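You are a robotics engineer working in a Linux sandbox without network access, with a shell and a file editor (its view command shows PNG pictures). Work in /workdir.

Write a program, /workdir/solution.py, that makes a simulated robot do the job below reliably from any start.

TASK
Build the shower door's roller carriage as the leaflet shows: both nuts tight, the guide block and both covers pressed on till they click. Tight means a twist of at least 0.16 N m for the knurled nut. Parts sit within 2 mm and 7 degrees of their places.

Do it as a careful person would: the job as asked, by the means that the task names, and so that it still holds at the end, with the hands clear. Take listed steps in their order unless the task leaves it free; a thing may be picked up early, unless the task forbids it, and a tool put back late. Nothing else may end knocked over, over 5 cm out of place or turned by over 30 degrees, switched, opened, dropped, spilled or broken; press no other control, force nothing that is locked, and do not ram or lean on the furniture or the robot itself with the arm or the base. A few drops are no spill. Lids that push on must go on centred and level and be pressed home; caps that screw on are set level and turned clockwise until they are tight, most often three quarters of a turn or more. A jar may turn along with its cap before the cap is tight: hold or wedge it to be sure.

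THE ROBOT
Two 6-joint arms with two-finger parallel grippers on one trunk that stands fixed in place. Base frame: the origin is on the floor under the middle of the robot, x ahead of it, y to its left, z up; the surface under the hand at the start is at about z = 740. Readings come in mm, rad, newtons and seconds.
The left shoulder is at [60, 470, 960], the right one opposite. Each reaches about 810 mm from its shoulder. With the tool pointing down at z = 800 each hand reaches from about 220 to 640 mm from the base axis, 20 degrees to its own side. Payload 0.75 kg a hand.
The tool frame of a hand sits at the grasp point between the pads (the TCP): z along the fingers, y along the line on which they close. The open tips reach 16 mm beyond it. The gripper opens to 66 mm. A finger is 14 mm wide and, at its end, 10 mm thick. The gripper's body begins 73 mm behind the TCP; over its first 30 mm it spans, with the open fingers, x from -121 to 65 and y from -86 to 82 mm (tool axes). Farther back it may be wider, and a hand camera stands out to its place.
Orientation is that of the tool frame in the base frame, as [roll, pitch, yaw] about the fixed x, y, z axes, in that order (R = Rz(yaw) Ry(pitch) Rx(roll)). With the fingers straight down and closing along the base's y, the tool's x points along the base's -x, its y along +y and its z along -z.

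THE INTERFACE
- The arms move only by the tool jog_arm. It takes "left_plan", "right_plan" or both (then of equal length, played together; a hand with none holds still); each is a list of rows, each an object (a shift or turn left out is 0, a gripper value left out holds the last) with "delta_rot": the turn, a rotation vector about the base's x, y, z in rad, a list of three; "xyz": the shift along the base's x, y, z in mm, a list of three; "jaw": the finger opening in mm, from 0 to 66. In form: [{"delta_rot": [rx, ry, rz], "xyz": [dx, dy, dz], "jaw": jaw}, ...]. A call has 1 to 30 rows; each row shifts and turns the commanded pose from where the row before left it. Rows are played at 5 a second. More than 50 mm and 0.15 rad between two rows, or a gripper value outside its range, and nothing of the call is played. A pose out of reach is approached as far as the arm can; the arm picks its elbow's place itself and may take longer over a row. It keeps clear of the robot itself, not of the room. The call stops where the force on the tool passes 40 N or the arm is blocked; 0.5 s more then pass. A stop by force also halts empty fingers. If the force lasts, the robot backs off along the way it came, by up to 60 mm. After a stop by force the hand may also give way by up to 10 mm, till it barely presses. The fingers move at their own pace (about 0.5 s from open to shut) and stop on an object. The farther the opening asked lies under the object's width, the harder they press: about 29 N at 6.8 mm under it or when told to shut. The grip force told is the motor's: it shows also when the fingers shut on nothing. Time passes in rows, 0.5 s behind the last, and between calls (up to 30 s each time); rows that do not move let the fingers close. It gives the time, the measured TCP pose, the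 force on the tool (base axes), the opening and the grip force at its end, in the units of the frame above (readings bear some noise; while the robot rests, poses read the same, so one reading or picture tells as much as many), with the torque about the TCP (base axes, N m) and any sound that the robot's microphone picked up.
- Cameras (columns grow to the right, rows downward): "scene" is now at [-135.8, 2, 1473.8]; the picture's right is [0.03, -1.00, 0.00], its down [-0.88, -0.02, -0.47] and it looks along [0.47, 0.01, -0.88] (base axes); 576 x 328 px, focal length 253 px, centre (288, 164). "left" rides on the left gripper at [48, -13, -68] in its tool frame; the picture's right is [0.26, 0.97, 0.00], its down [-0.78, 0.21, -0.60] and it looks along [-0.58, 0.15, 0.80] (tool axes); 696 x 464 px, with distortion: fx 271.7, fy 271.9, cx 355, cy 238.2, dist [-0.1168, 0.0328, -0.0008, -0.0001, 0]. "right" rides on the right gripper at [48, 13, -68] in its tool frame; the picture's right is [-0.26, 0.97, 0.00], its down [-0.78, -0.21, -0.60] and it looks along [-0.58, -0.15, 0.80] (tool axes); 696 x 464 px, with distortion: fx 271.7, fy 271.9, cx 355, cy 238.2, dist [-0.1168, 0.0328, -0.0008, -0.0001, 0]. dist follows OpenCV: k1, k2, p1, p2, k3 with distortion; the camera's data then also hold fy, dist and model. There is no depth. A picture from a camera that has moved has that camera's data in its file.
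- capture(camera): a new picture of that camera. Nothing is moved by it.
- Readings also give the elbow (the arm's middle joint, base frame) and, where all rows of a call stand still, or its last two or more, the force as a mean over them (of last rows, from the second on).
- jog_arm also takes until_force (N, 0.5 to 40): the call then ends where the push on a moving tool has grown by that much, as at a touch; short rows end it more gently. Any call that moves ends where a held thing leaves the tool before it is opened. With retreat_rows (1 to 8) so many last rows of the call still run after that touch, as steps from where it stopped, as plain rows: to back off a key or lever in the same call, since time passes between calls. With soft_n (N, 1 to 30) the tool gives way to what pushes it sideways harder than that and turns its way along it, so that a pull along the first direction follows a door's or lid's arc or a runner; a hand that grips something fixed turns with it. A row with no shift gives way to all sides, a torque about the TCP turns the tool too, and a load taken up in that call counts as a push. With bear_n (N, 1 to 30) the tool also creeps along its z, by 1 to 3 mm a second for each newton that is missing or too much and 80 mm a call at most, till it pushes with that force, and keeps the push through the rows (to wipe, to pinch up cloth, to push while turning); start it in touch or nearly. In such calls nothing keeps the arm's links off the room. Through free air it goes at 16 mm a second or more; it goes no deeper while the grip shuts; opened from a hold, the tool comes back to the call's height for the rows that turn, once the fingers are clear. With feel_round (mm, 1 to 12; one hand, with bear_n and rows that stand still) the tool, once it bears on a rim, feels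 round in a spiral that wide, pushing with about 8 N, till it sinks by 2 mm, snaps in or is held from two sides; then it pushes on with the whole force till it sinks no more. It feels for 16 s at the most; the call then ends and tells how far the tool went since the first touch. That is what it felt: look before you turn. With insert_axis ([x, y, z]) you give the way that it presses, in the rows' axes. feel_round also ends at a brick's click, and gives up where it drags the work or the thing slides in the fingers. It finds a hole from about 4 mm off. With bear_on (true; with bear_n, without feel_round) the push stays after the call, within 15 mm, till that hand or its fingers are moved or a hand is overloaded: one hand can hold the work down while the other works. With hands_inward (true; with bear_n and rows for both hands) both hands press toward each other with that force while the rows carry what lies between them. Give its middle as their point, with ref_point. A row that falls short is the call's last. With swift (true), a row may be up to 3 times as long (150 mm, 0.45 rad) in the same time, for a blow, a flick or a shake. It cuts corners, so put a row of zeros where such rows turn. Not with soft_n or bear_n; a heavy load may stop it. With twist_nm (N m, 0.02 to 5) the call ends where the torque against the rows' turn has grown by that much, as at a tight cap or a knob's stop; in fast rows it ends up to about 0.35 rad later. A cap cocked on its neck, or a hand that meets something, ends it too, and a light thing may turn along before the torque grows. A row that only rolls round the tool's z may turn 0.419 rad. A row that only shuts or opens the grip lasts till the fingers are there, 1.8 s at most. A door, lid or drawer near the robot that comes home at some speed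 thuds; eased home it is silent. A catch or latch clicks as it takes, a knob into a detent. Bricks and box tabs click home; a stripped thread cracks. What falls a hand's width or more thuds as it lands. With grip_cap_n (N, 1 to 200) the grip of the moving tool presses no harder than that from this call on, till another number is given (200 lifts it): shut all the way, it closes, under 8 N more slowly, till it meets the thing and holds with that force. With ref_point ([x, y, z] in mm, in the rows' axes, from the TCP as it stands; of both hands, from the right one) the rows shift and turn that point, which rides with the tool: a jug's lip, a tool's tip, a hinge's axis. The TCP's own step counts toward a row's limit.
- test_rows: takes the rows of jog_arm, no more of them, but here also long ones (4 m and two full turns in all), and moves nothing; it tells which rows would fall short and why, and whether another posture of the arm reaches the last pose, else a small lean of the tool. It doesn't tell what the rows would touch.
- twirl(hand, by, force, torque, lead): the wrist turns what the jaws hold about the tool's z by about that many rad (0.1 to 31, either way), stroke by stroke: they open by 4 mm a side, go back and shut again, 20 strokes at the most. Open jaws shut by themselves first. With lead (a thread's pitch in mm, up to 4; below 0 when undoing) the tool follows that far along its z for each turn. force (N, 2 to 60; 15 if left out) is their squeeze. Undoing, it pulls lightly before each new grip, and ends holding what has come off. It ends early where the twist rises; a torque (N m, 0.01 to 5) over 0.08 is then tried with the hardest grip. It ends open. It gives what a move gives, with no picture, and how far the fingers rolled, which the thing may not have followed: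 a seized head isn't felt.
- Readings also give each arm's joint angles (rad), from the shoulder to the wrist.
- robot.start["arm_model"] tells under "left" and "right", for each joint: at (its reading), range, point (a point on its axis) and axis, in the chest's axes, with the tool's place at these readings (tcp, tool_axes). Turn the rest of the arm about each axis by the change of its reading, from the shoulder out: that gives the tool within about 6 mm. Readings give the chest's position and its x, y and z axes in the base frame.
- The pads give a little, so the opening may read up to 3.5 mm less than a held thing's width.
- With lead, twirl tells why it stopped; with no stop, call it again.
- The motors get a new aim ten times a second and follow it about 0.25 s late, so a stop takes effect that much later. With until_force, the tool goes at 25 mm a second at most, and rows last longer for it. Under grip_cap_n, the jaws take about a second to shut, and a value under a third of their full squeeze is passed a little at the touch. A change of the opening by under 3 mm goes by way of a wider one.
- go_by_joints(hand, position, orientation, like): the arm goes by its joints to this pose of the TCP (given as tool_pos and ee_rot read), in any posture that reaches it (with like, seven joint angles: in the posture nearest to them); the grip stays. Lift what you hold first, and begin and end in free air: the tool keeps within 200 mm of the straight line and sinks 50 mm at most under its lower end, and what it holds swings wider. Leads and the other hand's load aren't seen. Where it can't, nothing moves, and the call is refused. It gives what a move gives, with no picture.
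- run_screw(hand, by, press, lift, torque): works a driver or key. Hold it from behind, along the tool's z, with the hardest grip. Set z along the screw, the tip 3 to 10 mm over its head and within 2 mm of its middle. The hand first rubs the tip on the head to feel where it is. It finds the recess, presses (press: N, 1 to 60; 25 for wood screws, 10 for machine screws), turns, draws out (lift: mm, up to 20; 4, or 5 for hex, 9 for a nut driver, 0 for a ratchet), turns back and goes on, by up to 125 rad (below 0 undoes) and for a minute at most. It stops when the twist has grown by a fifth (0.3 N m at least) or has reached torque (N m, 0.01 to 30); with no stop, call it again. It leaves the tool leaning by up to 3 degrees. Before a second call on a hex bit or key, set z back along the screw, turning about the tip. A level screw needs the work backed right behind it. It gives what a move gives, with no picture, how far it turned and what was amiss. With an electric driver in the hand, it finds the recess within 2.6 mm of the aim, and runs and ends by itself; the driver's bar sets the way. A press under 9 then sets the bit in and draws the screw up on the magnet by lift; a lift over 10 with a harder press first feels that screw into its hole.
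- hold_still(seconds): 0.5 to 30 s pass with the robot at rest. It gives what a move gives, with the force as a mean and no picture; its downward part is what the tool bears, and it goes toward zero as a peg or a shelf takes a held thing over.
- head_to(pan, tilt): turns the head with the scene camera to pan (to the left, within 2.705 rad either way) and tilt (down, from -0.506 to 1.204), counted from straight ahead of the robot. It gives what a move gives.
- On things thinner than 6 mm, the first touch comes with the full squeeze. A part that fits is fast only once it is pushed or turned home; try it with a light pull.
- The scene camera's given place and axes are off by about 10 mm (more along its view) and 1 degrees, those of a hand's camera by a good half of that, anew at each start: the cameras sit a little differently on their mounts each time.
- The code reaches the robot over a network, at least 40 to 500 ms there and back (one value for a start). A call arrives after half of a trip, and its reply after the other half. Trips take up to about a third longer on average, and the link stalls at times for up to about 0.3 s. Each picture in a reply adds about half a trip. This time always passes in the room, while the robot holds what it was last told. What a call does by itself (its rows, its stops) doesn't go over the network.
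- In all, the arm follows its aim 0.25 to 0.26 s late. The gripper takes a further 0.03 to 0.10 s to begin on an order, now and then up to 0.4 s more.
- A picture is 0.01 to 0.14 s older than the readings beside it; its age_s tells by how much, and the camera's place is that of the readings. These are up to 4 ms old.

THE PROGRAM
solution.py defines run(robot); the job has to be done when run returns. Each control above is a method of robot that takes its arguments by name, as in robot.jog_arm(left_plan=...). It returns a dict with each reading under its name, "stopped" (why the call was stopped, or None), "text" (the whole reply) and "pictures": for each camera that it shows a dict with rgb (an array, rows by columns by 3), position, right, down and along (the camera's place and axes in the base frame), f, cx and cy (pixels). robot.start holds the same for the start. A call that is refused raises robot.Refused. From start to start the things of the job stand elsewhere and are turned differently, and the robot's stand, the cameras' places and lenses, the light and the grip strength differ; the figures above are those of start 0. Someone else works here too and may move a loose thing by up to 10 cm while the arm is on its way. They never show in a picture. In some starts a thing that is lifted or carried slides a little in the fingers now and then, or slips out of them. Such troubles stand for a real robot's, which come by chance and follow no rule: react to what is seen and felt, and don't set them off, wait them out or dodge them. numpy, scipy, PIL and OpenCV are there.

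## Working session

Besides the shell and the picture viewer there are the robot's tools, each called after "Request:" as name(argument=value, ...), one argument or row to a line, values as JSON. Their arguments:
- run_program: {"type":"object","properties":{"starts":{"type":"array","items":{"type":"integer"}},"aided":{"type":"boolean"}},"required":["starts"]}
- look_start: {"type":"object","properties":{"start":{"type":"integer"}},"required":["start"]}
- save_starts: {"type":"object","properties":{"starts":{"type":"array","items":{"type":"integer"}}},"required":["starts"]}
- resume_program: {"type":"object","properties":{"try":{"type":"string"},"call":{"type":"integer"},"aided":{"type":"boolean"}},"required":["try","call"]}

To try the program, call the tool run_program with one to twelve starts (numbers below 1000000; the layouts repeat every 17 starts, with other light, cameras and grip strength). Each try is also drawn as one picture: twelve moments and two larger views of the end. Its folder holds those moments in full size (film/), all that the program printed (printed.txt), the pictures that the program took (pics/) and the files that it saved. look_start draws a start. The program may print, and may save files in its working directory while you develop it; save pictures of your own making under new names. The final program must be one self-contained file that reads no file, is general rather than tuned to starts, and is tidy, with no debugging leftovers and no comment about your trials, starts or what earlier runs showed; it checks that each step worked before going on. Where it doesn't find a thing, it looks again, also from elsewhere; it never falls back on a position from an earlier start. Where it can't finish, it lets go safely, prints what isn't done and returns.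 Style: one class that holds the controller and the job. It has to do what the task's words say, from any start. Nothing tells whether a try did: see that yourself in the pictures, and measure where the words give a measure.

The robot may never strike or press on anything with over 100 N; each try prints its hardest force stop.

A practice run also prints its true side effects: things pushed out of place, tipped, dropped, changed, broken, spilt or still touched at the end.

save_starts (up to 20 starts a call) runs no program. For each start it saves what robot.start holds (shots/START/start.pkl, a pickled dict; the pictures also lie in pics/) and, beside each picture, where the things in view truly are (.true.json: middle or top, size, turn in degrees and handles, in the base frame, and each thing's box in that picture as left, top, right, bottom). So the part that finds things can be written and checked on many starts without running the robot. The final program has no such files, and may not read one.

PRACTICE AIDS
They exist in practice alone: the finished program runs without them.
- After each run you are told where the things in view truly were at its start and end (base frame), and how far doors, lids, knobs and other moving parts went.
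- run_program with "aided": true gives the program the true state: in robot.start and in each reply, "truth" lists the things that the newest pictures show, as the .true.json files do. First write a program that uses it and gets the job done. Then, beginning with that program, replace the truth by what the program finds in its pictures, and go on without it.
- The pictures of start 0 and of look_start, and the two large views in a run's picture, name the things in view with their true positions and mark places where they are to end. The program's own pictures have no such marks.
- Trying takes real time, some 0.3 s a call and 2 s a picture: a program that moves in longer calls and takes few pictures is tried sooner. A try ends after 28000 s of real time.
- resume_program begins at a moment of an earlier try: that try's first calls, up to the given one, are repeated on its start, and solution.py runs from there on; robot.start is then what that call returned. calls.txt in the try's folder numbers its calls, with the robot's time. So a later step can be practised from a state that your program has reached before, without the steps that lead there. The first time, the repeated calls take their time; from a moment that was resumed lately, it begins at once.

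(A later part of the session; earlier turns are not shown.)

```bash
cd /workdir; sed -n 1010,1400p dev/p3_job.py
```

```text
        """Turns the held nut on, and keeps track of its height."""
        start = arm.q[5]
        self.roll(arm, [angle], pace)
        nut.foot = max(nut.foot - (arm.q[5] - start) * PITCH / (2 * np.pi), PARTS["nut"].seat)

    def tighten(self, arm, nut):
        """Turns the nut on in small steps; tells whether it resists as a tight one does.

        The twist rises and falls as the pads slip over the knurls, so its peaks count.
        """
        twists = []
        while len(twists) < 7 and sum(twist > TWIST_FIRM for twist in twists) < 2:
            self.turn_nut(arm, nut, 0.1, 0.05)
            twists.append(arm.twist)
        nut.twist = max(twists)
        return nut.twist > TWIST_FIRM or sum(twist > TWIST_TIGHT for twist in twists) >= 2

    def stroke(self, arm, nut):
        """Turns the held nut as far as the wrist goes or until it resists; tells whether it came tight.

        Near its seat the twist is read at short intervals.
        """
        while arm.q[5] < STROKE[1] - 0.1 and self.holds(arm):
            free_run = (nut.foot - PARTS["nut"].seat - 1.2) * 2 * np.pi / PITCH
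            angle = min(STROKE[1] - arm.q[5], 2.6, max(free_run, 0.35))
            self.turn_nut(arm, nut, angle, 0.3 if angle > 0.5 else 0.12)
            if arm.twist > TWIST_RUNNING:
                return self.tighten(arm, nut)
        return False

    def grip_anew(self, arm, nut):
        """Lets the nut go, rolls the hand back and grips it upright and on the wrist's axis."""
        drift = self.tip(arm) - self.on_plate(nut.place, 0.0)[:3, 3]
        self.plate.pose = level(nudged(self.plate.pose, drift))
        self.let_go(arm, "nut", rise=0.0)
        self.roll(arm, np.linspace(0.0, STROKE[0] - self.commanded(arm)[5], 4)[1:], 0.4)
        seen = self.spot_plate(self.look(arm), nut.place)
        post = (self.plate.pose if seen is None else seen) @ pose_of((*nut.place, 0.0))
        nut.pose = level(post, post[2, 3] + nut.foot)
        axes = pointing_down(heading(self.tool(arm)[:, 1]) - np.pi / 2)
        tool = pose_of(post[:3, 3] + (STROKE_TIPS + TIP) * UP, axes)
        if np.linalg.norm(self.tool(arm)[:2, 2]) > 0.022:
            self.follow(arm, [tool], pace=2.0)
        return self.shut_on(arm, nut, tool)

    def screw(self, arm, nut):
        """Runs the held nut down its thread; tells whether two grips in a row found it tight.

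        The hand presses down meanwhile, so that the plate does not turn along.
        """
        tight = False
        for _ in range(24):
            if not self.grip_anew(arm, nut):
                return False
            self.press(arm, self.tool(arm), 1.5 if nut.foot > PARTS["nut"].seat + 2.0 else 2.5)
            if tight and self.tighten(arm, nut):
                return True
            tight = not tight and self.stroke(arm, nut)
        return False

    def finish(self, arm, part, target, yaw):
        """Brings a held part that is on its post home, lets it go and checks it."""
        kind = part.kind
        if kind == "nut":
            self.lower(arm, target, yaw, part.foot)
            home = self.holds(arm) and self.screw(arm, part)
        else:
            self.lower(arm, target, yaw, PARTS[kind].seat + 2.0 * (kind in SNAPPING))
            home = self.holds(arm) and self.push_home(arm, target, yaw)
        self.let_go(arm, kind, TABLE + AXLE_TOP + 50.0 - self.tool(arm)[2, 3])
        part.home = self.clicked if kind in SNAPPING else home
        self.inspect(arm, part)

    def inspect(self, arm, part):
        """Looks, if need be from several sides, whether a part is on its post and low enough."""
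        post, seat, feet = pose_of((*part.place, 0.0)), PARTS[part.kind].seat, []
        for yaw in (None, 0.0, 1.2, -1.2):
            view = self.look(arm) if yaw is None else self.view_of(arm, self.plate.pose @ post, yaw, 0.0, 170.0)
            plate = self.spot_plate(view, part.place if part.kind == "nut" else None)
            if plate is None and yaw is not None:
                self.recover_plate(arm)
            foot = None if plate is None else height_on_post(view, part.kind, plate @ post)
            feet += [] if foot is None else [foot]
            if feet and (feet[-1] < seat + 4.0 or len(feet) == 2):
                break
        if not feet:
            self.fitted = [other for other in self.fitted if other is not part]
            self.note_loss(part.kind, self.plate.pose @ post)
        elif min(feet) > seat + 4.0:
            part.foot, part.home = min(feet), False
        elif part.home:
            part.foot = seat

    def rework(self, part):
        """Grips a part that is on its post but not home, and brings it home."""
        self.notify(f"a {part.kind} is not home yet")
        part.pose = self.on_plate(part.place, part.foot)
        grasp = best(self.best_grasp(arm, part) for arm in self.arms)
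        if grasp is None:
            raise RuntimeError(f"no hand gets at a {part.kind} that is not home")
        if self.take(grasp):
            self.clicked = False
            self.finish(grasp.arm, part, level(part.pose), grasp.yaw)
        else:
            self.inspect(grasp.arm, part)

    def install(self, put):
        """Fits the held part at its place on the plate."""
        arm, kind, place = put.arm, put.part.kind, put.part.place
        for _ in range(3):
            target = self.find_place(arm, place, put.yaw)
            if target is None:
                return
            self.clicked = False
            heights = AXLE_TOP + 12.0, PARTS[kind].mouth + 6.0
            self.follow(arm, [self.carrying(arm, raised(target, height), put.yaw) for height in heights], pace=10.0)
            if not self.holds(arm):
                return
            self.look(arm, measure=True)
            if self.enter(arm, target[:3, 3] + PARTS[kind].mouth * UP, 12) or not self.holds(arm):
                foot = THREAD_TOP if kind == "nut" else PARTS[kind].seat
                self.fitted.append(SimpleNamespace(kind=kind, place=place, foot=foot, home=False))
                self.finish(arm, self.fitted[-1], target, put.yaw)
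                return

    # ------------------------------------------------------------ the job

    def carry_out(self, plan):
        """Picks a part and brings it to its place on the plate or to a spot on the table."""
        if self.pick(plan.grasp):
            if plan.put.part.kind != plan.grasp.part.kind:
                self.turn_over(plan)
            (self.install if plan.put.part.place else self.put_down)(plan.put)
        self.empty_hand(plan.put.arm, plan.put.lean)

    def advance(self, kind):
        """Makes one move towards having the parts of this kind fitted."""
        self.bring_plate_near()
        for part in self.fitted:
            if not part.home:
                self.rework(part)
                return
        self.search_parts(kind, len(self.open_places(kind)))
        toppled_parts = self.found(postures(kind)[1:] + leanings(kind))
        self.carry_out(self.plan_righting(toppled_parts[0]) if toppled_parts else self.plan_step(kind))

    def build(self):
        self.survey()
        for kind in STEPS:
            self.search_parts(kind, len(places_for(kind)))
        for kind in STEPS:
            for _ in range(24):
                if self.open_places(kind):
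                    self.advance(kind)
            if self.open_places(kind):
                raise RuntimeError(f"a {kind} could not be fitted")

    def run(self):
        try:
            self.build()
        except (RuntimeError, self.robot.Refused) as trouble:
            left = [f"{len(self.open_places(kind))} x {kind}" for kind in STEPS if self.open_places(kind)]
            print(f"Stopped: {trouble}. Not fitted: {', '.join(left)}.")
        else:
            twists = " and ".join(f"{part.twist:.2f}" for part in self.fitted if part.kind == "nut")
            print(f"The carriage is built. The block and covers clicked; the nuts took {twists} N m.")
        for arm in self.arms:
            self.empty_hand(arm)
            self.park(arm)


def run(robot):
    CarriageBuilder(robot).run()
```

```bash
cd /workdir; sed -n '/LOST cover/,$p' runs/034_start1017/detail.txt | cut -c1-220 | head -80; echo ======; sed -n '/LOST block/,$p' runs/034_start1016/detail.txt | cut -c1-200 | head -120
```

```text
[894] LOST cover at [274.58 -77.76 827.05] w 24.9
At 2008 s: a cover has to be looked for.
At 2008 s: the cover is not in the right hand.
[897] checkpoint ==== cover t=2012.5
[899] stray cover [186.81 -13.75 740.  ]
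[905] IDENTIFY [186.81 -13.75 740.  ] 110-degree cover m0.44 s8 | 70-degree cover m0.38 s-4 | 140-degree cover m0.35 s-9 | lying cover m0.33 s-14 [189.79 -17.2  737.53] -180 truth [('axle cover', [190.0, -14.0, 758.0], 9
[905] stray cover [ 231.68 -138.14  740.  ]
[912] IDENTIFY [ 231.68 -138.14  740.  ] 150-degree cover m0.71 s21 | 25-degree cover m0.61 s17 | block m0.48 s13 | wheel m0.45 s12 [ 231.17 -119.96  724.23] -77 truth [('ball bearing', [246.0, -101.0, 767.0], 180)]
[914] stray cover [186.86 -13.92 740.  ]
[920] IDENTIFY [186.86 -13.92 740.  ] 140-degree cover m0.36 s-7 | lying cover m0.34 s-12 | 70-degree cover m0.34 s-13 | 120-degree cover m0.29 s-19 [184.17 -17.73 736.97] -94 truth [('axle cover', [190.0, -14.0, 758.0],
[924] stray cover [196.25 -12.6  740.  ]
[924] stray cover [ 292.86 -103.04  740.  ]
[931] IDENTIFY [ 292.86 -103.04  740.  ] 110-degree cover m0.44 s5 | lying cover m0.43 s5 | 70-degree cover m0.39 s-2 | block m0.39 s-2 [ 290.62 -108.99  740.54] 93 truth [('carriage plate', [298.0, -99.0, 768.0], 0)]
[947] new parts [('cover', array([194.52, -10.26]), 0.12)]
[947] stray cover [189.28 -12.26 740.  ]
[960] stray cover [186.85 -13.73 740.  ]
[1010] stray cover [186.55 -14.68 740.  ]
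Stopped: a cover was not found. Not fitted: 1 x cover.
calls 1013 cpu 740
======
[102] LOST block at [373.05  54.59 816.73] w 11.8
At 235 s: a block has to be looked for.
At 235 s: the block is not in the left hand.
[105] checkpoint ==== block t=240.3
[107] stray block [267.77  55.44 740.  ]
[113] IDENTIFY [267.77  55.44 740.  ] 110-degree block m0.45 s16 | lying block m0.37 s-8 | 70-degree block m0.36 s-9 | block m0.36 s-10 [267.8   69.2  746.79] 180 truth [('carriage plate', [377.0, 20.
[113] stray block [ 247.65 -104.98  740.  ]
[120] IDENTIFY [ 247.65 -104.98  740.  ] lying block m0.44 s10 | 115-degree block m0.39 s-2 | 65-degree block m0.38 s-5 | 25-degree block m0.38 s-5 [ 246.71 -114.43  740.  ] -17 truth [('axle cover', 
[123] stray block [265.03  79.04 740.  ]
[129] IDENTIFY [265.03  79.04 740.  ] 110-degree block m0.40 s0 | lying block m0.33 s-16 | 70-degree block m0.31 s-20 | block m0.29 s-27 [268.76  69.83 739.23] 180 truth [('carriage plate', [377.0, 20
[131] stray block [286.58 -91.37 740.  ]
[138] IDENTIFY [286.58 -91.37 740.  ] 80-degree block m0.34 s-12 | lying block m0.34 s-17 | 100-degree block m0.30 s-23 | block m0.29 s-23 [ 272.3  -104.56  733.59] 1 truth [('axle cover', [351.0, -15
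[138] stray block [278.51 139.03 740.  ]
[145] IDENTIFY [278.51 139.03 740.  ] lying block m0.40 s0 | 110-degree block m0.39 s-3 | block m0.34 s-13 | cover m0.29 s-22 [267.24 143.43 740.  ] -0 truth [('ball bearing', [423.0, 99.0, 747.0], 0)
[145] stray block [182.63  90.59 740.  ]
[152] IDENTIFY [182.63  90.59 740.  ] cover m0.17 s-46 | block m0.19 s-52 | lying block m0.17 s-53 | ring m0.09 s-64 [192.24 106.54 740.  ] 0 truth [('guide block', [-6.0, 174.0, 57.0], 90)]
[154] stray block [177.43  32.94 740.  ]
[161] IDENTIFY [177.43  32.94 740.  ] lying block m0.20 s-53 | cover m0.13 s-54 | block m0.12 s-59 | ring m0.08 s-66 [191.4   29.15 740.  ] 142 truth [('carriage plate', [377.0, 20.0, 768.0], 0)]
[164] stray block [222.93 -11.27 740.  ]
[171] IDENTIFY [222.93 -11.27 740.  ] lying block m0.32 s-25 | 70-degree block m0.28 s-27 | 110-degree block m0.30 s-28 | cover m0.20 s-39 [230.49  -3.05 740.  ] -3 truth [('carriage plate', [377.0, 2
[171] stray block [279.1   99.88 740.  ]
[179] IDENTIFY [279.1   99.88 740.  ] lying block m0.41 s4 | 105-degree block m0.41 s3 | block m0.32 s-21 | cover m0.29 s-21 [268.39 114.41 740.  ] -2 truth [('carriage plate', [377.0, 20.0, 768.0], 0
[179] stray block [407.13  97.87 740.  ]
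[186] IDENTIFY [407.13  97.87 740.  ] nut m0.50 s23 | lying block m0.45 s11 | block m0.43 s6 | 65-degree block m0.41 s2 [423.63  99.68 740.  ] -0 truth [('ball bearing', [423.0, 99.0, 747.0], 0)]
[186] stray block [238.46  74.23 740.  ]
[193] IDENTIFY [238.46  74.23 740.  ] lying block m0.37 s-9 | 65-degree block m0.36 s-11 | 40-degree block m0.27 s-31 | block m0.27 s-32 [241.    85.48 740.  ] -6 truth [('carriage plate', [377.0, 20.
[195] new parts [('cover', array([526.41, 257.52]), 0.08)]
[195] stray block [242.07 270.4  740.  ]
[201] IDENTIFY [242.07 270.4  740.  ] lying block m0.47 s18 | 100-degree block m0.45 s12 | cover m0.36 s-8 | block m0.34 s-15 [227.9  283.69 740.  ] -88 truth [('ball bearing', [423.0, 99.0, 747.0], 0
[201] stray block [226.25 300.6  740.  ]
[208] IDENTIFY [226.25 300.6  740.  ] 65-degree block m0.38 s-5 | lying block m0.36 s-9 | cover m0.30 s-19 | block m0.28 s-24 [220.4  313.81 734.07] -5 truth [('guide block', [-6.0, 174.0, 57.0], 90)]
[208] stray block [293.68 386.63 740.  ]
[215] IDENTIFY [293.68 386.63 740.  ] 100-degree block m0.41 s4 | ring m0.34 s-13 | lying block m0.31 s-20 | block m0.31 s-22 [290.75 373.37 744.36] -2 truth [('grooved wheel', [548.0, 251.0, 749.0], 
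[215] stray block [290.38 341.33 740.  ]
[222] IDENTIFY [290.38 341.33 740.  ] 15-degree block m0.40 s1 | cover m0.39 s-3 | lying block m0.39 s-3 | 40-degree block m0.35 s-12 [278.01 347.24 735.93] 88 truth [('grooved wheel', [548.0, 251.0, 
[222] stray block [290.5  319.88 740.  ]
[229] IDENTIFY [290.5  319.88 740.  ] 60-degree block m0.42 s5 | 75-degree block m0.36 s-9 | lying block m0.36 s-10 | cover m0.34 s-11 [276.7  326.05 753.42] -89 truth [('ball bearing', [423.0, 99.0, 
[229] stray block [189.09 298.8  740.  ]
[236] IDENTIFY [189.09 298.8  740.  ] lying block m0.34 s-16 | block m0.29 s-27 | ring m0.25 s-31 | 55-degree block m0.26 s-34 [204.01 304.03 740.  ] -98 truth [('guide block', [-6.0, 174.0, 57.0], 90
[236] stray block [271.23 279.89 740.  ]
[243] IDENTIFY [271.23 279.89 740.  ] 95-degree block m0.54 s41 | lying block m0.52 s30 | block m0.42 s6 | cover m0.42 s4 [256.13 268.6  740.2 ] 180 truth [('ball bearing', [423.0, 99.0, 747.0], 0)]
[243] RIGHT lying block -> block left [255.9  268.87 740.  ] yaw 0.85 lean -0.60 gap 16.7 [358.18 264.  ] yaw 1.57 lean 0.84 gap 15.4
[245] spot lying block True m0.52 s1.00 [4.86 4.75 0.  ] in tool [-4.52  2.05 65.31]
[247] settle 1 [-3.86  0.46 -2.43] -> [-0.78  0.57 -2.93]
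[249] spot lying block False m0.30 s0.83 [ 0.04  3.07 -0.  ] in tool [-1.29  0.53 20.06]
[250] shut False [-1.58  0.   19.26] tilt 32.3 w 12.1 g 0.1
At 1149 s: the lying block is not in the left hand.
[253] checkpoint ==== block t=1154.0
[253] RIGHT lying block -> block left [260.76 273.62 740.  ] yaw 0.82 lean -0.60 gap 16.7 [358.18 276.  ] yaw -1.57 lean 0.84 gap 21.2
[255] spot lying block True m0.48 s1.00 [6.88 3.57 0.  ] in tool [-4.86  2.94 67.71]
[258] spot lying block True m0.48 s0.92 [ 0.59  2.82 -0.  ] in tool [-1.17  3.06 20.22]
[259] settle 1 [-0.94 -3.1   0.78] -> [-0.02 -0.15  0.94]
[260] shut False [-0.66 -0.   21.52] tilt 32.3 w 12.1 g 0.2
At 1166 s: the lying block is not in the left hand.
[263] checkpoint ==== block t=1170.8
[263] RIGHT lying block -> block left [268.23 280.02 740.  ] yaw 0.76 lean -0.60 gap 16.7 [358.18 276.  ] yaw -1.57 lean 0.84 gap 21.2
[265] spot lying block True m0.63 s1.00 [7.05 1.53 0.  ] in tool [-5.79  2.02 71.75]
[268] spot lying block True m0.43 s0.83 [-0.43  2.91  0.  ] in tool [ 0.57  3.04 20.67]
[269] settle 1 [ 0.5  -3.19  0.27] -> [-0.2   0.8   0.38]
[270] shut False [-0.19 -0.   20.46] tilt 32.3 w 11.9 g 0.1
At 1182 s: the lying block is not in the left hand.
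[273] checkpoint ==== block t=1187.6
[273] RIGHT lying block -> block left [274.86 284.45 740.  ] yaw 0.71 lean -0.60 gap 16.7 [358.18 288.  ] yaw -1.57 lean 0.84 gap 21.2
[275] spot lying block True m0.52 s1.00 [ 3.39 -0.78 -0.  ] in tool [-1.73  1.35 70.77]
[278] spot lying block True m0.39 s0.92 [-3.    2.48 -0.  ] in tool [ 2.53  2.91 22.01]
[279] settle 1 [ 3.09 -2.86  0.22] -> [ 0.14  0.89 -0.22]
[280] shut False [ 0.01 -0.   19.84] tilt 33.1 w 12.1 g 0.1
At 1200 s: the lying block is not in the left hand.
[283] checkpoint ==== block t=1205.3
[283] RIGHT lying block -> block left [275.24 286.15 740.  ] yaw 0.75 lean -0.60 gap 16.7 [358.18 288.  ] yaw -1.57 lean 0.84 gap 21.2
[285] spot lying block True m0.41 s1.00 [ 2.31 -5.9  -0.  ] in tool [-1.27 -4.44 73.63]
[288] spot lying block False m0.35 s0.86 [-2.5   3.57 -0.  ] in tool [-0.4  -0.24 20.32]
[289] shut False [-0.62 -0.   19.81] tilt 32.3 w 12.2 g 0.0
At 1215 s: the lying block is not in the left hand.
[292] checkpoint ==== block t=1220.4
[292] RIGHT lying block -> block left [277.55 280.25 740.  ] yaw 0.81 lean -0.60 gap 16.7 [358.18 276.  ] yaw -1.57 lean 0.84 gap 21.2
[294] spot lying block True m0.44 s1.00 [-1.05  3.74  0.  ] in tool [-0.26  4.61 72.92]
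[297] spot lying block True m0.50 s0.94 [-1.54  2.81 -0.  ] in tool [ 1.36  2.67 21.96]
[298] settle 1 [ 2.09 -2.3   0.81] -> [-0.65  1.04  0.38]
[299] shut False [-0.9  -0.   19.94] tilt 33.0 w 11.9 g 0.0
At 1233 s: the lying block is not in the left hand.
[302] checkpoint ==== block t=1238.0
[302] RIGHT lying block -> block left [274.96 286.8  740.  ] yaw 0.70 lean -0.60 gap 16.7 [358.18 288.  ] yaw -1.57 lean 0.84 gap 21.2
[304] spot lying block True m0.48 s1.00 [ 2.95 -1.78  0.  ] in tool [-2.11 -0.22 69.11]
[307] spot lying block True m0.58 s0.92 [-2.53  2.02 -1.22] in tool [ 1.73  3.1  23.31]
[308] settle 1 [ 3.1  -2.96  1.76] -> [0.95 0.17 2.13]
[309] shut False [-1.54 -0.   21.02] tilt 33.3 w 12.1 g 0.0
At 1251 s: the lying block is not in the left hand.
[312] checkpoint ==== block t=1255.8
[312] RIGHT lying block -> block left [275.38 287.04 738.77] yaw 0.72 lean -0.60 gap 15.4 [358.18 288.  ] yaw -1.57 lean 0.84 gap 21.2
[314] spot lying block True m0.49 s1.00 [3.29 0.93 0.  ] in tool [-2.89  0.42 71.55]
[317] spot lying block True m0.44 s1.00 [-2.78 -1.51 -0.  ] in tool [ 3.1  -1.76 22.99]
[318] settle 1 [4.05 1.39 0.71] -> [0.02 0.11 1.09]
[319] shut False [-1.01 -0.   20.83] tilt 33.4 w 11.7 g 0.1
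At 1268 s: the lying block is not in the left hand.
[322] checkpoint ==== block t=1273.1
[322] RIGHT lying block -> block left [275.89 286.45 738.77] yaw 0.70 lean -0.60 gap 15.4 [358.18 288.  ] yaw -1.57 lean 0.84 gap 21.2
[324] spot lying block True m0.38 s1.00 [ 0.6  -0.81  0.  ] in tool [ 1.07 -0.43 71.56]
[327] spot lying block True m0.44 s1.00 [-2.01 -0.69 -0.  ] in tool [ 0.93 -0.61 22.09]
[328] settle 1 [1.74 0.69 1.16] -> [-1.02  0.06  0.89]
[329] shut False [-1.47  0.   20.06] tilt 33.1 w 12.0 g 0.1
At 1285 s: the lying block is not in the left hand.
[332] checkpoint ==== block t=1290.3
[332] RIGHT lying block -> block left [274.47 284.96 738.77] yaw 0.71 lean -0.60 gap 15.4 [358.18 288.  ] yaw -1.57 lean 0.84 gap 21.2
[334] spot lying block True m0.49 s1.00 [ 1.8  -6.22  0.  ] in tool [-1.37 -4.84 73.17]
[337] spot lying block True m0.50 s0.83 [-1.35  2.97 -0.  ] in tool [ 1.63  3.22 20.2 ]
[338] settle 1 [ 1.17 -3.16 -0.71] -> [-0.04  0.64 -1.41]
[339] shut False [ 0.81 -0.   18.88] tilt 32.5 w 11.9 g 0.1
At 1302 s: the lying block is not in the left hand.
[342] checkpoint ==== block t=1307.5
[342] RIGHT lying block -> block left [274.92 281.71 738.77] yaw 0.72 lean -0.60 gap 15.4 [358.18 276.  ] yaw -1.57 lean 0.84 gap 21.2
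[344] spot lying block True m0.43 s1.00 [ 1.49 -2.63 -0.  ] in tool [-0.26 -1.87 72.61]
[347] spot lying block True m0.50 s1.00 [-1.6   0.02  0.  ] in tool [ 1.07 -0.02 22.29]
[348] settle 1 [ 1.96 -0.01  1.26] -> [0.34 0.01 1.03]
[349] shut False [-0.53  0.   21.  ] tilt 32.7 w 11.9 g 0.0
At 1319 s: the lying block is not in the left hand.
[352] checkpoint ==== block t=1324.5
[352] RIGHT lying block -> block left [274.82 279.1  738.77] yaw 0.73 lean -0.60 gap 15.4 [358.18 276.  ] yaw -1.57 lean 0.84 gap 21.2
[354] spot lying block True m0.49 s1.00 [2.71 2.16 0.  ] in tool [-3.8   1.29 71.82]
[357] spot lying block True m0.45 s0.86 [-3.02  2.52  0.  ] in tool [ 2.13  3.46 20.92]
```

```bash
cd /workdir; grep -n "STOPPED\|blocked" runs/034_start1011/detail.txt | cut -c1-260; awk '/^\[97[0-9]\]|^\[98[0-9]\]|^\[99[0-9]\]|^\[100[0-9]\]/' runs/034_start1011/detail.txt | cut -c1-240; sed -n '988,1000p' runs/034_start1011/calls.txt | cut -c1-260; grep -n "DROP" runs/034_start1011/detail.txt | tail -3
```

```text
442:[993] STOPPED stopped in row 6 (right hand): the arm was blocked (hand on something outside); the commanded pose is now the measured one
443:At 2756 s: stopped in row 6 (right hand): the arm was blocked (hand on something outside); the commanded pose is now the measured one.
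444:[995] STOPPED stopped in row 8 (right hand): the arm was blocked (hand on something outside); the commanded pose is now the measured one
445:At 2759 s: stopped in row 8 (right hand): the arm was blocked (hand on something outside); the commanded pose is now the measured one.
[974] IDENTIFY [ 241.13 -300.82  740.  ] block m0.36 s-9 | 65-degree cover m0.34 s-13 | lying cover m0.31 s-17 | upturned cover m0.28 s-17 [ 225.57 -295.19  740.  ] 2 truth [('knurled nut', [389.0, 119.0, 781.0], 0)]
[974] stray cover [ 232.2  -235.76  740.  ]
[981] IDENTIFY [ 232.2  -235.76  740.  ] 165-degree cover m0.25 s-23 | lying cover m0.28 s-24 | 115-degree cover m0.26 s-26 | 145-degree cover m0.23 s-27 [ 240.84 -252.73  751.69] -77 truth [('knurled nut', [389.0, 119.0, 781.0], 0)]
[981] stray cover [ 191.52 -294.96  740.  ]
[988] IDENTIFY [ 191.52 -294.96  740.  ] 145-degree cover m0.28 s-19 | lying cover m0.30 s-20 | 150-degree cover m0.23 s-25 | 110-degree cover m0.26 s-28 [ 205.78 -310.24  744.03] -103 truth [('knurled nut', [389.0, 119.0, 781.0], 0)]
[988] stray cover [ 289.02 -539.42  740.  ]
[993] STOPPED stopped in row 6 (right hand): the arm was blocked (hand on something outside); the commanded pose is now the measured one
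[995] STOPPED stopped in row 8 (right hand): the arm was blocked (hand on something outside); the commanded pose is now the measured one
[1000] IDENTIFY [ 289.02 -539.42  740.  ] 75-degree cover m0.39 s-1 | 105-degree cover m0.37 s-6 | lying cover m0.34 s-12 | 45-degree cover m0.29 s-21 [ 270.84 -525.11  733.3 ] -0 truth [('spacer ring', [389.0, 119.0, 755.0], 0)]
988 2714.3 s capture
989 2745.7 s jog_arm
990 2752.3 s jog_arm
991 2753.8 s jog_arm
992 2753.9 s capture
993 2755.8 s jog_arm
994 2756.5 s go_by_joints
995 2758.6 s jog_arm
996 2759.4 s go_by_joints
997 2764.2 s jog_arm
998 2764.3 s capture
999 2769.2 s jog_arm
1000 2769.2 s capture
237:[482] DROP lands [([92.0, 42.0, 7.0], 0), ([-23.0, 168.0, 7.0], 0)]
386:[800] DROP cover on plate at [-58.79   3.5   83.67]
387:[803] DROP lands [([-57.0, -3.0, 54.0], 28), ([56.0, -3.0, 49.0], 0)]
```

```bash
cd /workdir; sed -n 1,330p dev/p1_geom.py
```

```text
"""Builds the shower door's roller carriage with two soft arms and their hand cameras.

Lengths are in mm and angles in rad. A pose is a 4 x 4 matrix. The arms are calibrated
against the plate and the parts, and every grasp and fit is measured anew from close by.
"""
from functools import lru_cache, reduce
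from itertools import islice, product
from types import SimpleNamespace

import cv2
import numpy as np
from scipy.spatial.transform import Rotation

TABLE = 740.0
WORK_AREA = ((140.0, 720.0), (-520.0, 520.0))
# Where a hand looks at its half of the table: x, y and lean.
SURVEY = ((290.0, 320.0, -0.2), (385.0, 320.0, 0.0), (505.0, 320.0, 0.22),
          (505.0, 110.0, 0.22), (385.0, 100.0, 0.0), (290.0, 100.0, -0.2))
CRUISE = 830.0
LEANS = (0.0, 0.12, 0.24, 0.36, 0.48, 0.6, 0.72, 0.84, -0.24, -0.36, -0.48, -0.6, -0.66)
HANDS = ("left", "right")
UP = np.array([0.0, 0.0, 1.0])

# The arms, and the front, underside and top of the slab they stand on.
SLAB_FRONT, SLAB_LOW, SLAB_TOP = 180.0, 770.0, 834.0
SHOULDER = {"left": np.array([60.0, 470.0, 960.0]), "right": np.array([60.0, -470.0, 960.0])}
UPPER_ARM = np.array([60.0, 0.0, 300.0])
FOREARM = 300.0
WRIST_TO_TCP = 199.8
REACH = 597.0
CAMERA_AT = np.array([47.5, 12.5, -68.0])
CAMERA_TURN = np.radians([14.85, 36.65])
STIFFNESS = np.array([75.0, 100.0, 150.0, 10.0, 12.0, 3.0])
# How far a joint's command leads the joint against friction, and on average against weight.
FRICTION = np.array([0.003, 0.020, 0.007, 0.003, 0.004, 0.004])
SAG = np.array([-0.001, -0.022, -0.005, 0.0, 0.001, -0.001])
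JOINT_STEP = np.array([0.0006, 0.0012, 0.0015, 0.002, 0.002, 0.005])

# How far off the arm's model may be: joint zeros, the arm's stand, the camera's shift and turn.
MODEL_DOUBT = np.array([0.02, 0.02, 0.025, 0.05, 0.05, 0.05] + [3.0] * 3 + [0.4] * 3 + [0.004] * 3)

# A finger in the tool frame, with y counted from its pad.
OPEN = 66.0
TIP = 16.0
PAD_MIDDLE = 3.0
FINGER_EDGES = np.array([[14.17, 14.19, -12.0], [8.98, 0.3, 16.44], [-0.97, -0.07, 15.56],
                         [-23.33, 6.17, -45.0]])
FINGER_HULLS = (
    np.array([[9.7, -0.6, 17.0], [-1.6, -0.6, 16.3], [15.3, 14.8, -11.5], [18.0, 21.0, -25.0],
              [-28.0, 6.0, -55.0], [-36.0, 9.0, -72.0], [20.0, 25.0, -60.0], [24.0, 3.0, -40.0]]),
    np.array([[17.0, 18.0, -21.0], [20.0, 30.0, -26.0], [22.0, 36.0, -34.0], [20.0, 42.0, -52.0],
              [-12.0, 52.0, -72.0], [-30.0, 9.0, -72.0], [22.0, 5.0, -32.0], [15.0, 5.0, -60.0]]))

FINGER_END = np.array([(x, y, z) for x in (-5.0, 10.0) for y, z in ((0.0, 16.0), (8.0, 16.0), (13.0, -5.0))])
BODY = np.array([(x, y, z) for x, wide, z in ((-121.0, 25.0, -89.0), (-90.0, 25.0, -89.0), (-60.0, 30.0, -80.0),
                                              (-28.0, 86.0, -73.0), (28.0, 86.0, -73.0), (48.0, 30.0, -60.0),
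                                              (66.0, 30.0, -70.0))
                 for y in np.linspace(-wide, wide, 7)])

# The parts: radius and height; how many flat sides they have; how high above their foot the
# fingertips end; the foot's height where it meets its post and where it is home; how far it
# may be turned to and fro there; two rings (radii) on the top whose colours tell it from the
# others; and the circles (radius, height) and walls (radius, from, to) that show as edges.
PARTS = {
    "plate": SimpleNamespace(radius=29.0, height=10.0, sides=2, tips=2.5),
    "block": SimpleNamespace(
        radius=11.0, height=26.0, sides=4, tips=12.0, mouth=22.0, seat=10.0, wiggle=0.05,
        band=(1.0, 8.0), core=(0.0, 3.0), circles=[], walls=[]),
    "ring": SimpleNamespace(
        radius=9.6, height=10.0, sides=0, tips=2.2, mouth=56.0, seat=10.0, wiggle=0.25,
        band=(6.7, 8.6), core=(0.0, 4.0),
        circles=[(9.9, 10.0), (5.85, 10.0), (9.8, 0.0)], walls=[(9.9, 0.0, 10.0)]),
    "bearing": SimpleNamespace(
        radius=14.5, height=14.0, sides=0, tips=3.5, mouth=56.0, seat=20.0, wiggle=0.25,
        band=(10.2, 11.2), core=(6.8, 8.0),
        circles=[(14.3, 14.0), (12.5, 14.0), (9.15, 14.0), (5.67, 14.0)], walls=[(14.5, 0.0, 14.0)]),
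    "wheel": SimpleNamespace(
        radius=27.8, height=18.0, sides=0, tips=1.8, mouth=34.0, seat=18.0, wiggle=0.25,
        band=(14.0, 25.0), core=(0.0, 10.0), circles=[(27.8, 18.0), (12.0, 18.0)], walls=[]),
    "nut": SimpleNamespace(
        radius=13.5, height=14.0, sides=0, tips=4.5, mouth=56.0, seat=34.0, wiggle=0.25,
        band=(6.0, 12.0), core=(0.0, 2.5), circles=[(13.5, 14.0), (4.2, 14.0)], walls=[(13.5, 4.0, 14.0)]),
    "cover": SimpleNamespace(
        radius=17.5, height=21.0, sides=0, tips=9.0, mouth=48.0, seat=38.5, wiggle=0.0,
        band=(2.0, 14.0), core=(0.0, 3.0), circles=[(16.2, 20.0)], walls=[(17.5, 0.0, 19.0)]),
}
# What more shows of a round part that has toppled: its drums (radius, from, to) and circles.
UNDERSIDES = {
    "ring": ([(9.8, 0.0, 10.0)], [(5.85, 0.0)]),
    "bearing": ([(14.3, 0.0, 14.0)], [(14.3, 0.0), (12.5, 0.0), (9.15, 0.0), (5.67, 0.0)]),
    "wheel": ([(27.8, 0.0, 3.8), (23.5, 3.8, 14.2), (27.8, 14.2, 18.0)],
              [(27.8, 14.2), (27.8, 3.8), (27.8, 0.2), (15.4, 0.0)]),
    "nut": ([(8.9, 0.0, 4.0), (13.5, 4.0, 14.0)], [(13.5, 4.0), (8.9, 4.0), (8.9, 0.0), (4.6, 0.0)]),
    "cover": ([(17.5, 0.0, 19.0)], [(17.5, 0.0), (15.3, 0.4)]),
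}
STEPS = ("block", "ring", "bearing", "wheel", "nut", "cover")
REVERSIBLE = ("ring", "bearing")
SNAPPING = ("block", "cover")
# What the sightings of a loose part must add up to for it to count as found, and what a close
# study from three sides counts.
FOUND, STUDIED = 0.35, 100.0

# The nut: where its thread takes, the pitch, the fingertips' height and the wrist's angles in a
# stroke, and the twist (N m, with the joint's friction) of a nut that runs, is tight, or very tight.
THREAD_TOP, PITCH = 42.0, 1.25
STROKE_TIPS, STROKE = 41.5, (-2.75, 2.2)
TWIST_RUNNING, TWIST_TIGHT, TWIST_FIRM = 0.14, 0.22, 0.33

# The plate, in a frame under its middle with x along its length.
PLATE_HALF = (85.0, 29.0)
PLATE_TOP = 10.0
AXLES = ((-52.0, 0.0), (52.0, 0.0))
SHANK_TOP, AXLE_TOP = 34.0, 56.0
PEG, PEG_TOP = (0.0, -16.9), 22.0
POSTS = np.array([(*place, 0.0) for place in AXLES + (PEG,)])

# The leaflet: half its width, its height, and how far it leans back.
LEAFLET_HALF, LEAFLET_TOP, LEAFLET_LEAN = 210.0, 265.0, 0.47


# ---------------------------------------------------------------- poses and kinematics

def extent(kind):
    """The radius of the circle round a part."""
    return PARTS[kind].radius * (np.sqrt(2) if PARTS[kind].sides else 1.0)


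def places_for(kind):
    return (PEG,) if kind == "block" else AXLES


def pose_of(position=(0.0, 0.0, 0.0), rotation=None):
    pose = np.eye(4)
    pose[:3, 3] = position
    if rotation is not None:
        pose[:3, :3] = rotation
    return pose


def turn(vector):
    return Rotation.from_rotvec(vector).as_matrix()


def rot_y(angle):
    c, s = np.cos(angle), np.sin(angle)
    return np.array([[c, 0.0, s], [0.0, 1.0, 0.0], [-s, 0.0, c]])


def rot_z(angle):
    c, s = np.cos(angle), np.sin(angle)
    return np.array([[c, -s, 0.0], [s, c, 0.0], [0.0, 0.0, 1.0]])


def wrap(angle, period=2 * np.pi):
    return (angle + period / 2) % period - period / 2


def heading(vector):
    return np.arctan2(vector[1], vector[0])


def distance(pose, other):
    """How far two poses lie apart on the table."""
    return np.linalg.norm(pose[:2, 3] - other[:2, 3])


def raised(pose, height):
    return nudged(pose, height * UP)


def level(pose, height=TABLE):
    """The pose set upright at this height."""
    return pose_of((*pose[:2, 3], height), rot_z(heading(pose[:, 0])))


def apply(pose, points):
    return np.asarray(points, float) @ pose[:3, :3].T + pose[:3, 3]


def nudged(pose, step):
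    """The pose shifted by step[:3] and turned about its own origin by step[3:], if given."""
    rotation = pose[:3, :3] if len(step) == 3 else turn(step[3:]) @ pose[:3, :3]
    return pose_of(pose[:3, 3] + step[:3], rotation)


def drawn_back(tool, height):
    """The tool's pose drawn back along its fingers until it is this much higher."""
    return nudged(tool, tool[:3, 2] * height / tool[2, 2])


def difference(pose, origin):
    """The step that nudges origin to pose."""
    rotation = Rotation.from_matrix(pose[:3, :3] @ origin[:3, :3].T)
    return np.r_[pose[:3, 3] - origin[:3, 3], rotation.as_rotvec()]


def pointing_down(yaw, lean=0.0):
    """Tool axes with the camera facing along yaw and the fingers leaning the same way."""
    return rot_z(yaw) @ rot_y(np.pi - lean)


def forward(hand, q):
    upper = rot_z(q[0]) @ rot_y(q[1])
    fore = upper @ rot_y(q[2])
    tool = fore @ rot_z(q[3]) @ rot_y(q[4]) @ rot_z(q[5])
    reach = upper @ UPPER_ARM + FOREARM * fore[:, 2] + WRIST_TO_TCP * tool[:, 2]
    return pose_of(SHOULDER[hand] + reach, tool)


def wrist_of(hand, pose):
    return pose[:3, 3] - WRIST_TO_TCP * pose[:3, 2] - SHOULDER[hand]


def inverse(hand, pose):
    wrist = wrist_of(hand, pose)
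    upper, kink = np.linalg.norm(UPPER_ARM), np.arctan2(UPPER_ARM[0], UPPER_ARM[2])
    cosine = (wrist @ wrist - upper ** 2 - FOREARM ** 2) / (2 * upper * FOREARM)
    bend = np.arccos(np.clip(cosine, -1.0, 1.0))
    lift = (np.arctan2(np.hypot(*wrist[:2]), wrist[2])
            - np.arctan2(FOREARM * np.sin(bend), upper + FOREARM * np.cos(bend)))
    rest = (rot_z(heading(wrist)) @ rot_y(lift + bend)).T @ pose[:3, :3]
    return np.array([heading(wrist), lift - kink, bend + kink, heading(rest[:, 2]),
                     np.arccos(rest[2, 2]), np.arctan2(rest[2, 1], -rest[2, 0])])


def jacobian(hand, q):
    here = forward(hand, q)
    return np.column_stack([difference(forward(hand, q + step), here) / 1e-5
                            for step in 1e-5 * np.eye(6)])


def drawn_mount(hand):
    """Where the hand's camera is meant to sit in the tool frame."""
    side = -1 if hand == "left" else 1
    axes = rot_z(np.pi / 2 + side * CAMERA_TURN[0]) @ turn((-CAMERA_TURN[1], 0.0, 0.0))
    return pose_of(CAMERA_AT * (1, side, 1), axes)


def gap_for(kind):
    """How far the fingers open to go round a part."""
    return min(OPEN, 2 * PARTS[kind].radius + 16.0)


def grasp_pose(kind, pose, yaw, lean):
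    """The tool's pose when it holds a part that stands at this pose."""
    axes = pointing_down(yaw, lean)
    tips = PARTS[kind].tips + 5.0 * abs(np.sin(lean))
    return pose_of(pose[:3, 3] + tips * UP - axes @ (PAD_MIDDLE, 0.0, TIP), axes)


def between_pads(pose):
    """A part's pose in the tool frame once the pads have centred it and squared it up."""
    up = pose[:3, 2] * (1, 0, 1) / np.hypot(pose[0, 2], pose[2, 2])
    axes = np.column_stack([np.cross((0.0, 1.0, 0.0), up), (0.0, 1.0, 0.0), up])
    return pose_of(pose[:3, 3] * (1, 0, 1), axes)


def off_slab(points):
    """The least gap between these points and the slab."""
    return np.max([points[:, 0] - SLAB_FRONT, SLAB_LOW - points[:, 2], points[:, 2] - SLAB_TOP], axis=0).min()


def posture_at(kind, degrees):
    """The name of a part's posture when it is tilted by this much."""
    return {0: "", 90: "lying ", 180: "upturned "}.get(degrees, f"{degrees}-degree ") + kind


def postures(kind):
    """The ways in which a part can rest on the table, each a quarter turn from the one before."""
    return tuple(posture_at(kind, degrees) for degrees in (0, 90, 180)[:2 if kind in REVERSIBLE else 3])


def leanings(kind):
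    """The ways in which a part can lean on something."""
    return tuple(posture_at(kind, degrees) for degrees in range(0, 180, 5) if degrees % 90)


def upright_kind(posture):
    return posture.split()[-1]


def toppled(kind, degrees):
    """A toppled part, described like an upright one; lie is the part's own pose in that frame."""
    part, tilt, leaning = PARTS[kind], np.radians(degrees), degrees % 90 > 0
    height = part.height * abs(np.cos(tilt)) + 2 * part.radius * np.sin(tilt)
    lie = raised(pose_of(rotation=rot_y(tilt)), height / 2) @ pose_of(-part.height / 2 * UP)
    return SimpleNamespace(radius=part.radius + leaning, height=height, sides=2 if degrees < 180 else part.sides,
                           tips=max(5.0 if leaning else 2.2, height / 2 - 9.0), lie=lie)


PARTS.update({posture_at(kind, degrees): toppled(kind, degrees) for kind in STEPS for degrees in range(5, 181, 5)})


def best(options):
    """The option with the highest score, or None."""
    return max(filter(None, options), key=lambda option: option.score, default=None)
```

```bash
cd /workdir; ls runs/034_start1011 | head -20; ls runs/034_start1011/pics | wc -l; ls runs/034_start1011/pics | sed -n '1,5p'; ls runs/034_start1011/pics | grep -E "^(99[0-9]|1000)_" ; ls shots | head -30; grep -n "def find_things" -A42 dev/p2_vision.py
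```

```text
calls.txt
detail.txt
film
film.png
log.pkl
pics
printed.txt
solution.py
state_109.pkl
state_1311.pkl
state_1320.pkl
state_1322.pkl
state_135.pkl
state_1465.pkl
state_150.pkl
state_1754.pkl
state_176.pkl
state_1765.pkl
state_1777.pkl
state_1787.pkl
1248
000_left.json
000_left.png
000_right.json
000_right.png
000_scene.json
992_left.json
992_left.png
994_left.json
994_left.png
996_left.json
996_left.png
999_left.json
999_left.png
0
1
10
11
12
13
14
15
16
2
3
4
5
6
7
8
9
455:def find_things(view, plate):
456-    """Rough poses of whatever stands out by its edges, other than the sides of the plate at this pose."""
457-    colours, valid, places = top_view(view, PLATE_TOP, 1.5, 240.0)
458-    soft = cv2.GaussianBlur(np.log(colours + 20.0), (0, 0), 0.8)
459-    slopes = np.stack([cv2.Sobel(soft, -1, 0, 1), cv2.Sobel(soft, -1, 1, 0)], -1) @ plate[:2, :2] / 8
460-    outside = np.abs(apply(np.linalg.inv(plate), places)[..., :2]) - PLATE_HALF
461-    along_side = (outside > -6.0) & (outside.max(-1, keepdims=True) < 10.0)
462-    slope = np.sqrt(((slopes ** 2).sum(-2) * ~along_side).sum(-1))
463-    edgy = np.clip((slope - 0.03) / 0.05, 0.0, 1.0) * cv2.erode(np.float32(valid), np.ones((5, 5)))
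464-    return [level(pose_of(places[index])) for index in peaks(cv2.GaussianBlur(edgy, (0, 0), 7.0), 0.35, 21)]
465-
466-
467-def judge(views, posture, guess):
468-    """Fits a part in this posture to each of several views, and scores how well it does."""
469-    doubt = (1.0, 1.0, 0.03, 0.002, 0.002, 0.1 if PARTS[posture].sides else 0.002)
470-    fits = [fit_outline(view, whole_outline(posture), guess, doubt, (2.5, 1.5, 1.5)) for view in views]
471-    points = sum(fit.points for fit in fits) + 1.0
472-    match = sum(fit.match * fit.points for fit in fits) / points
473-    pose = level(max(fits, key=lambda fit: fit.match * fit.seen).pose, guess[2, 3])
474-    return SimpleNamespace(kind=posture, pose=pose, match=match, score=(match - 0.4) * points)
475-
476-
477-def fit_postures(views, choice, spots):
478-    """Fits parts in these postures, turned all ways, to what several views show near these spots."""
479-    for posture, spot in product(choice, spots):
480-        for yaw in np.arange({0: 1, 2: 24, 4: 6}[PARTS[posture].sides]) * np.pi / 12:
481-            turned, reach = spot @ pose_of(rotation=rot_z(yaw)), 9.0 + PARTS[posture].radius / 2
482-            yield judge(views, posture, best_shift(views, whole_outline(posture), [turned], reach))
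483-
484-
485-def fit_leanings(views, kind, spot):
486-    """Fits a part that leans on something, at any tilt, to what several views show near a spot."""
487-    outline, doubt = whole_outline(kind), np.array([3.0, 3.0, 3.0, 0.15, 0.15, 0.15])
488-    prior = np.diag(doubt ** -2.0)
489-    for degrees in (20, 35, 50, 70, 110, 130, 145, 160)[:4 if kind in REVERSIBLE else 8]:
490-        guesses = [level(spot, TABLE + height) @ pose_of(rotation=rot_z(yaw)) @ PARTS[posture_at(kind, degrees)].lie
491-                   for height in (-2.0, 2.0, 6.0, 10.0) for yaw in np.arange(20) * np.pi / 10]
492-        pose = best_shift(views, outline, guesses, 9.0 + PARTS[kind].radius / 2, step=1.6)
493-        for span in (6, 5, 4, 3, 2, 2):
494-            fits = [fit_outline(view, outline, pose, doubt, (span,)) for view in views]
495-            pull = sum((fit.information + prior) @ difference(fit.pose, pose) for fit in fits)
496-            pose = nudged(pose, np.linalg.solve(prior + sum(fit.information for fit in fits), pull))
497-        posture = posture_at(kind, 5 * round(np.degrees(np.arccos(pose[2, 2])) / 5))
```

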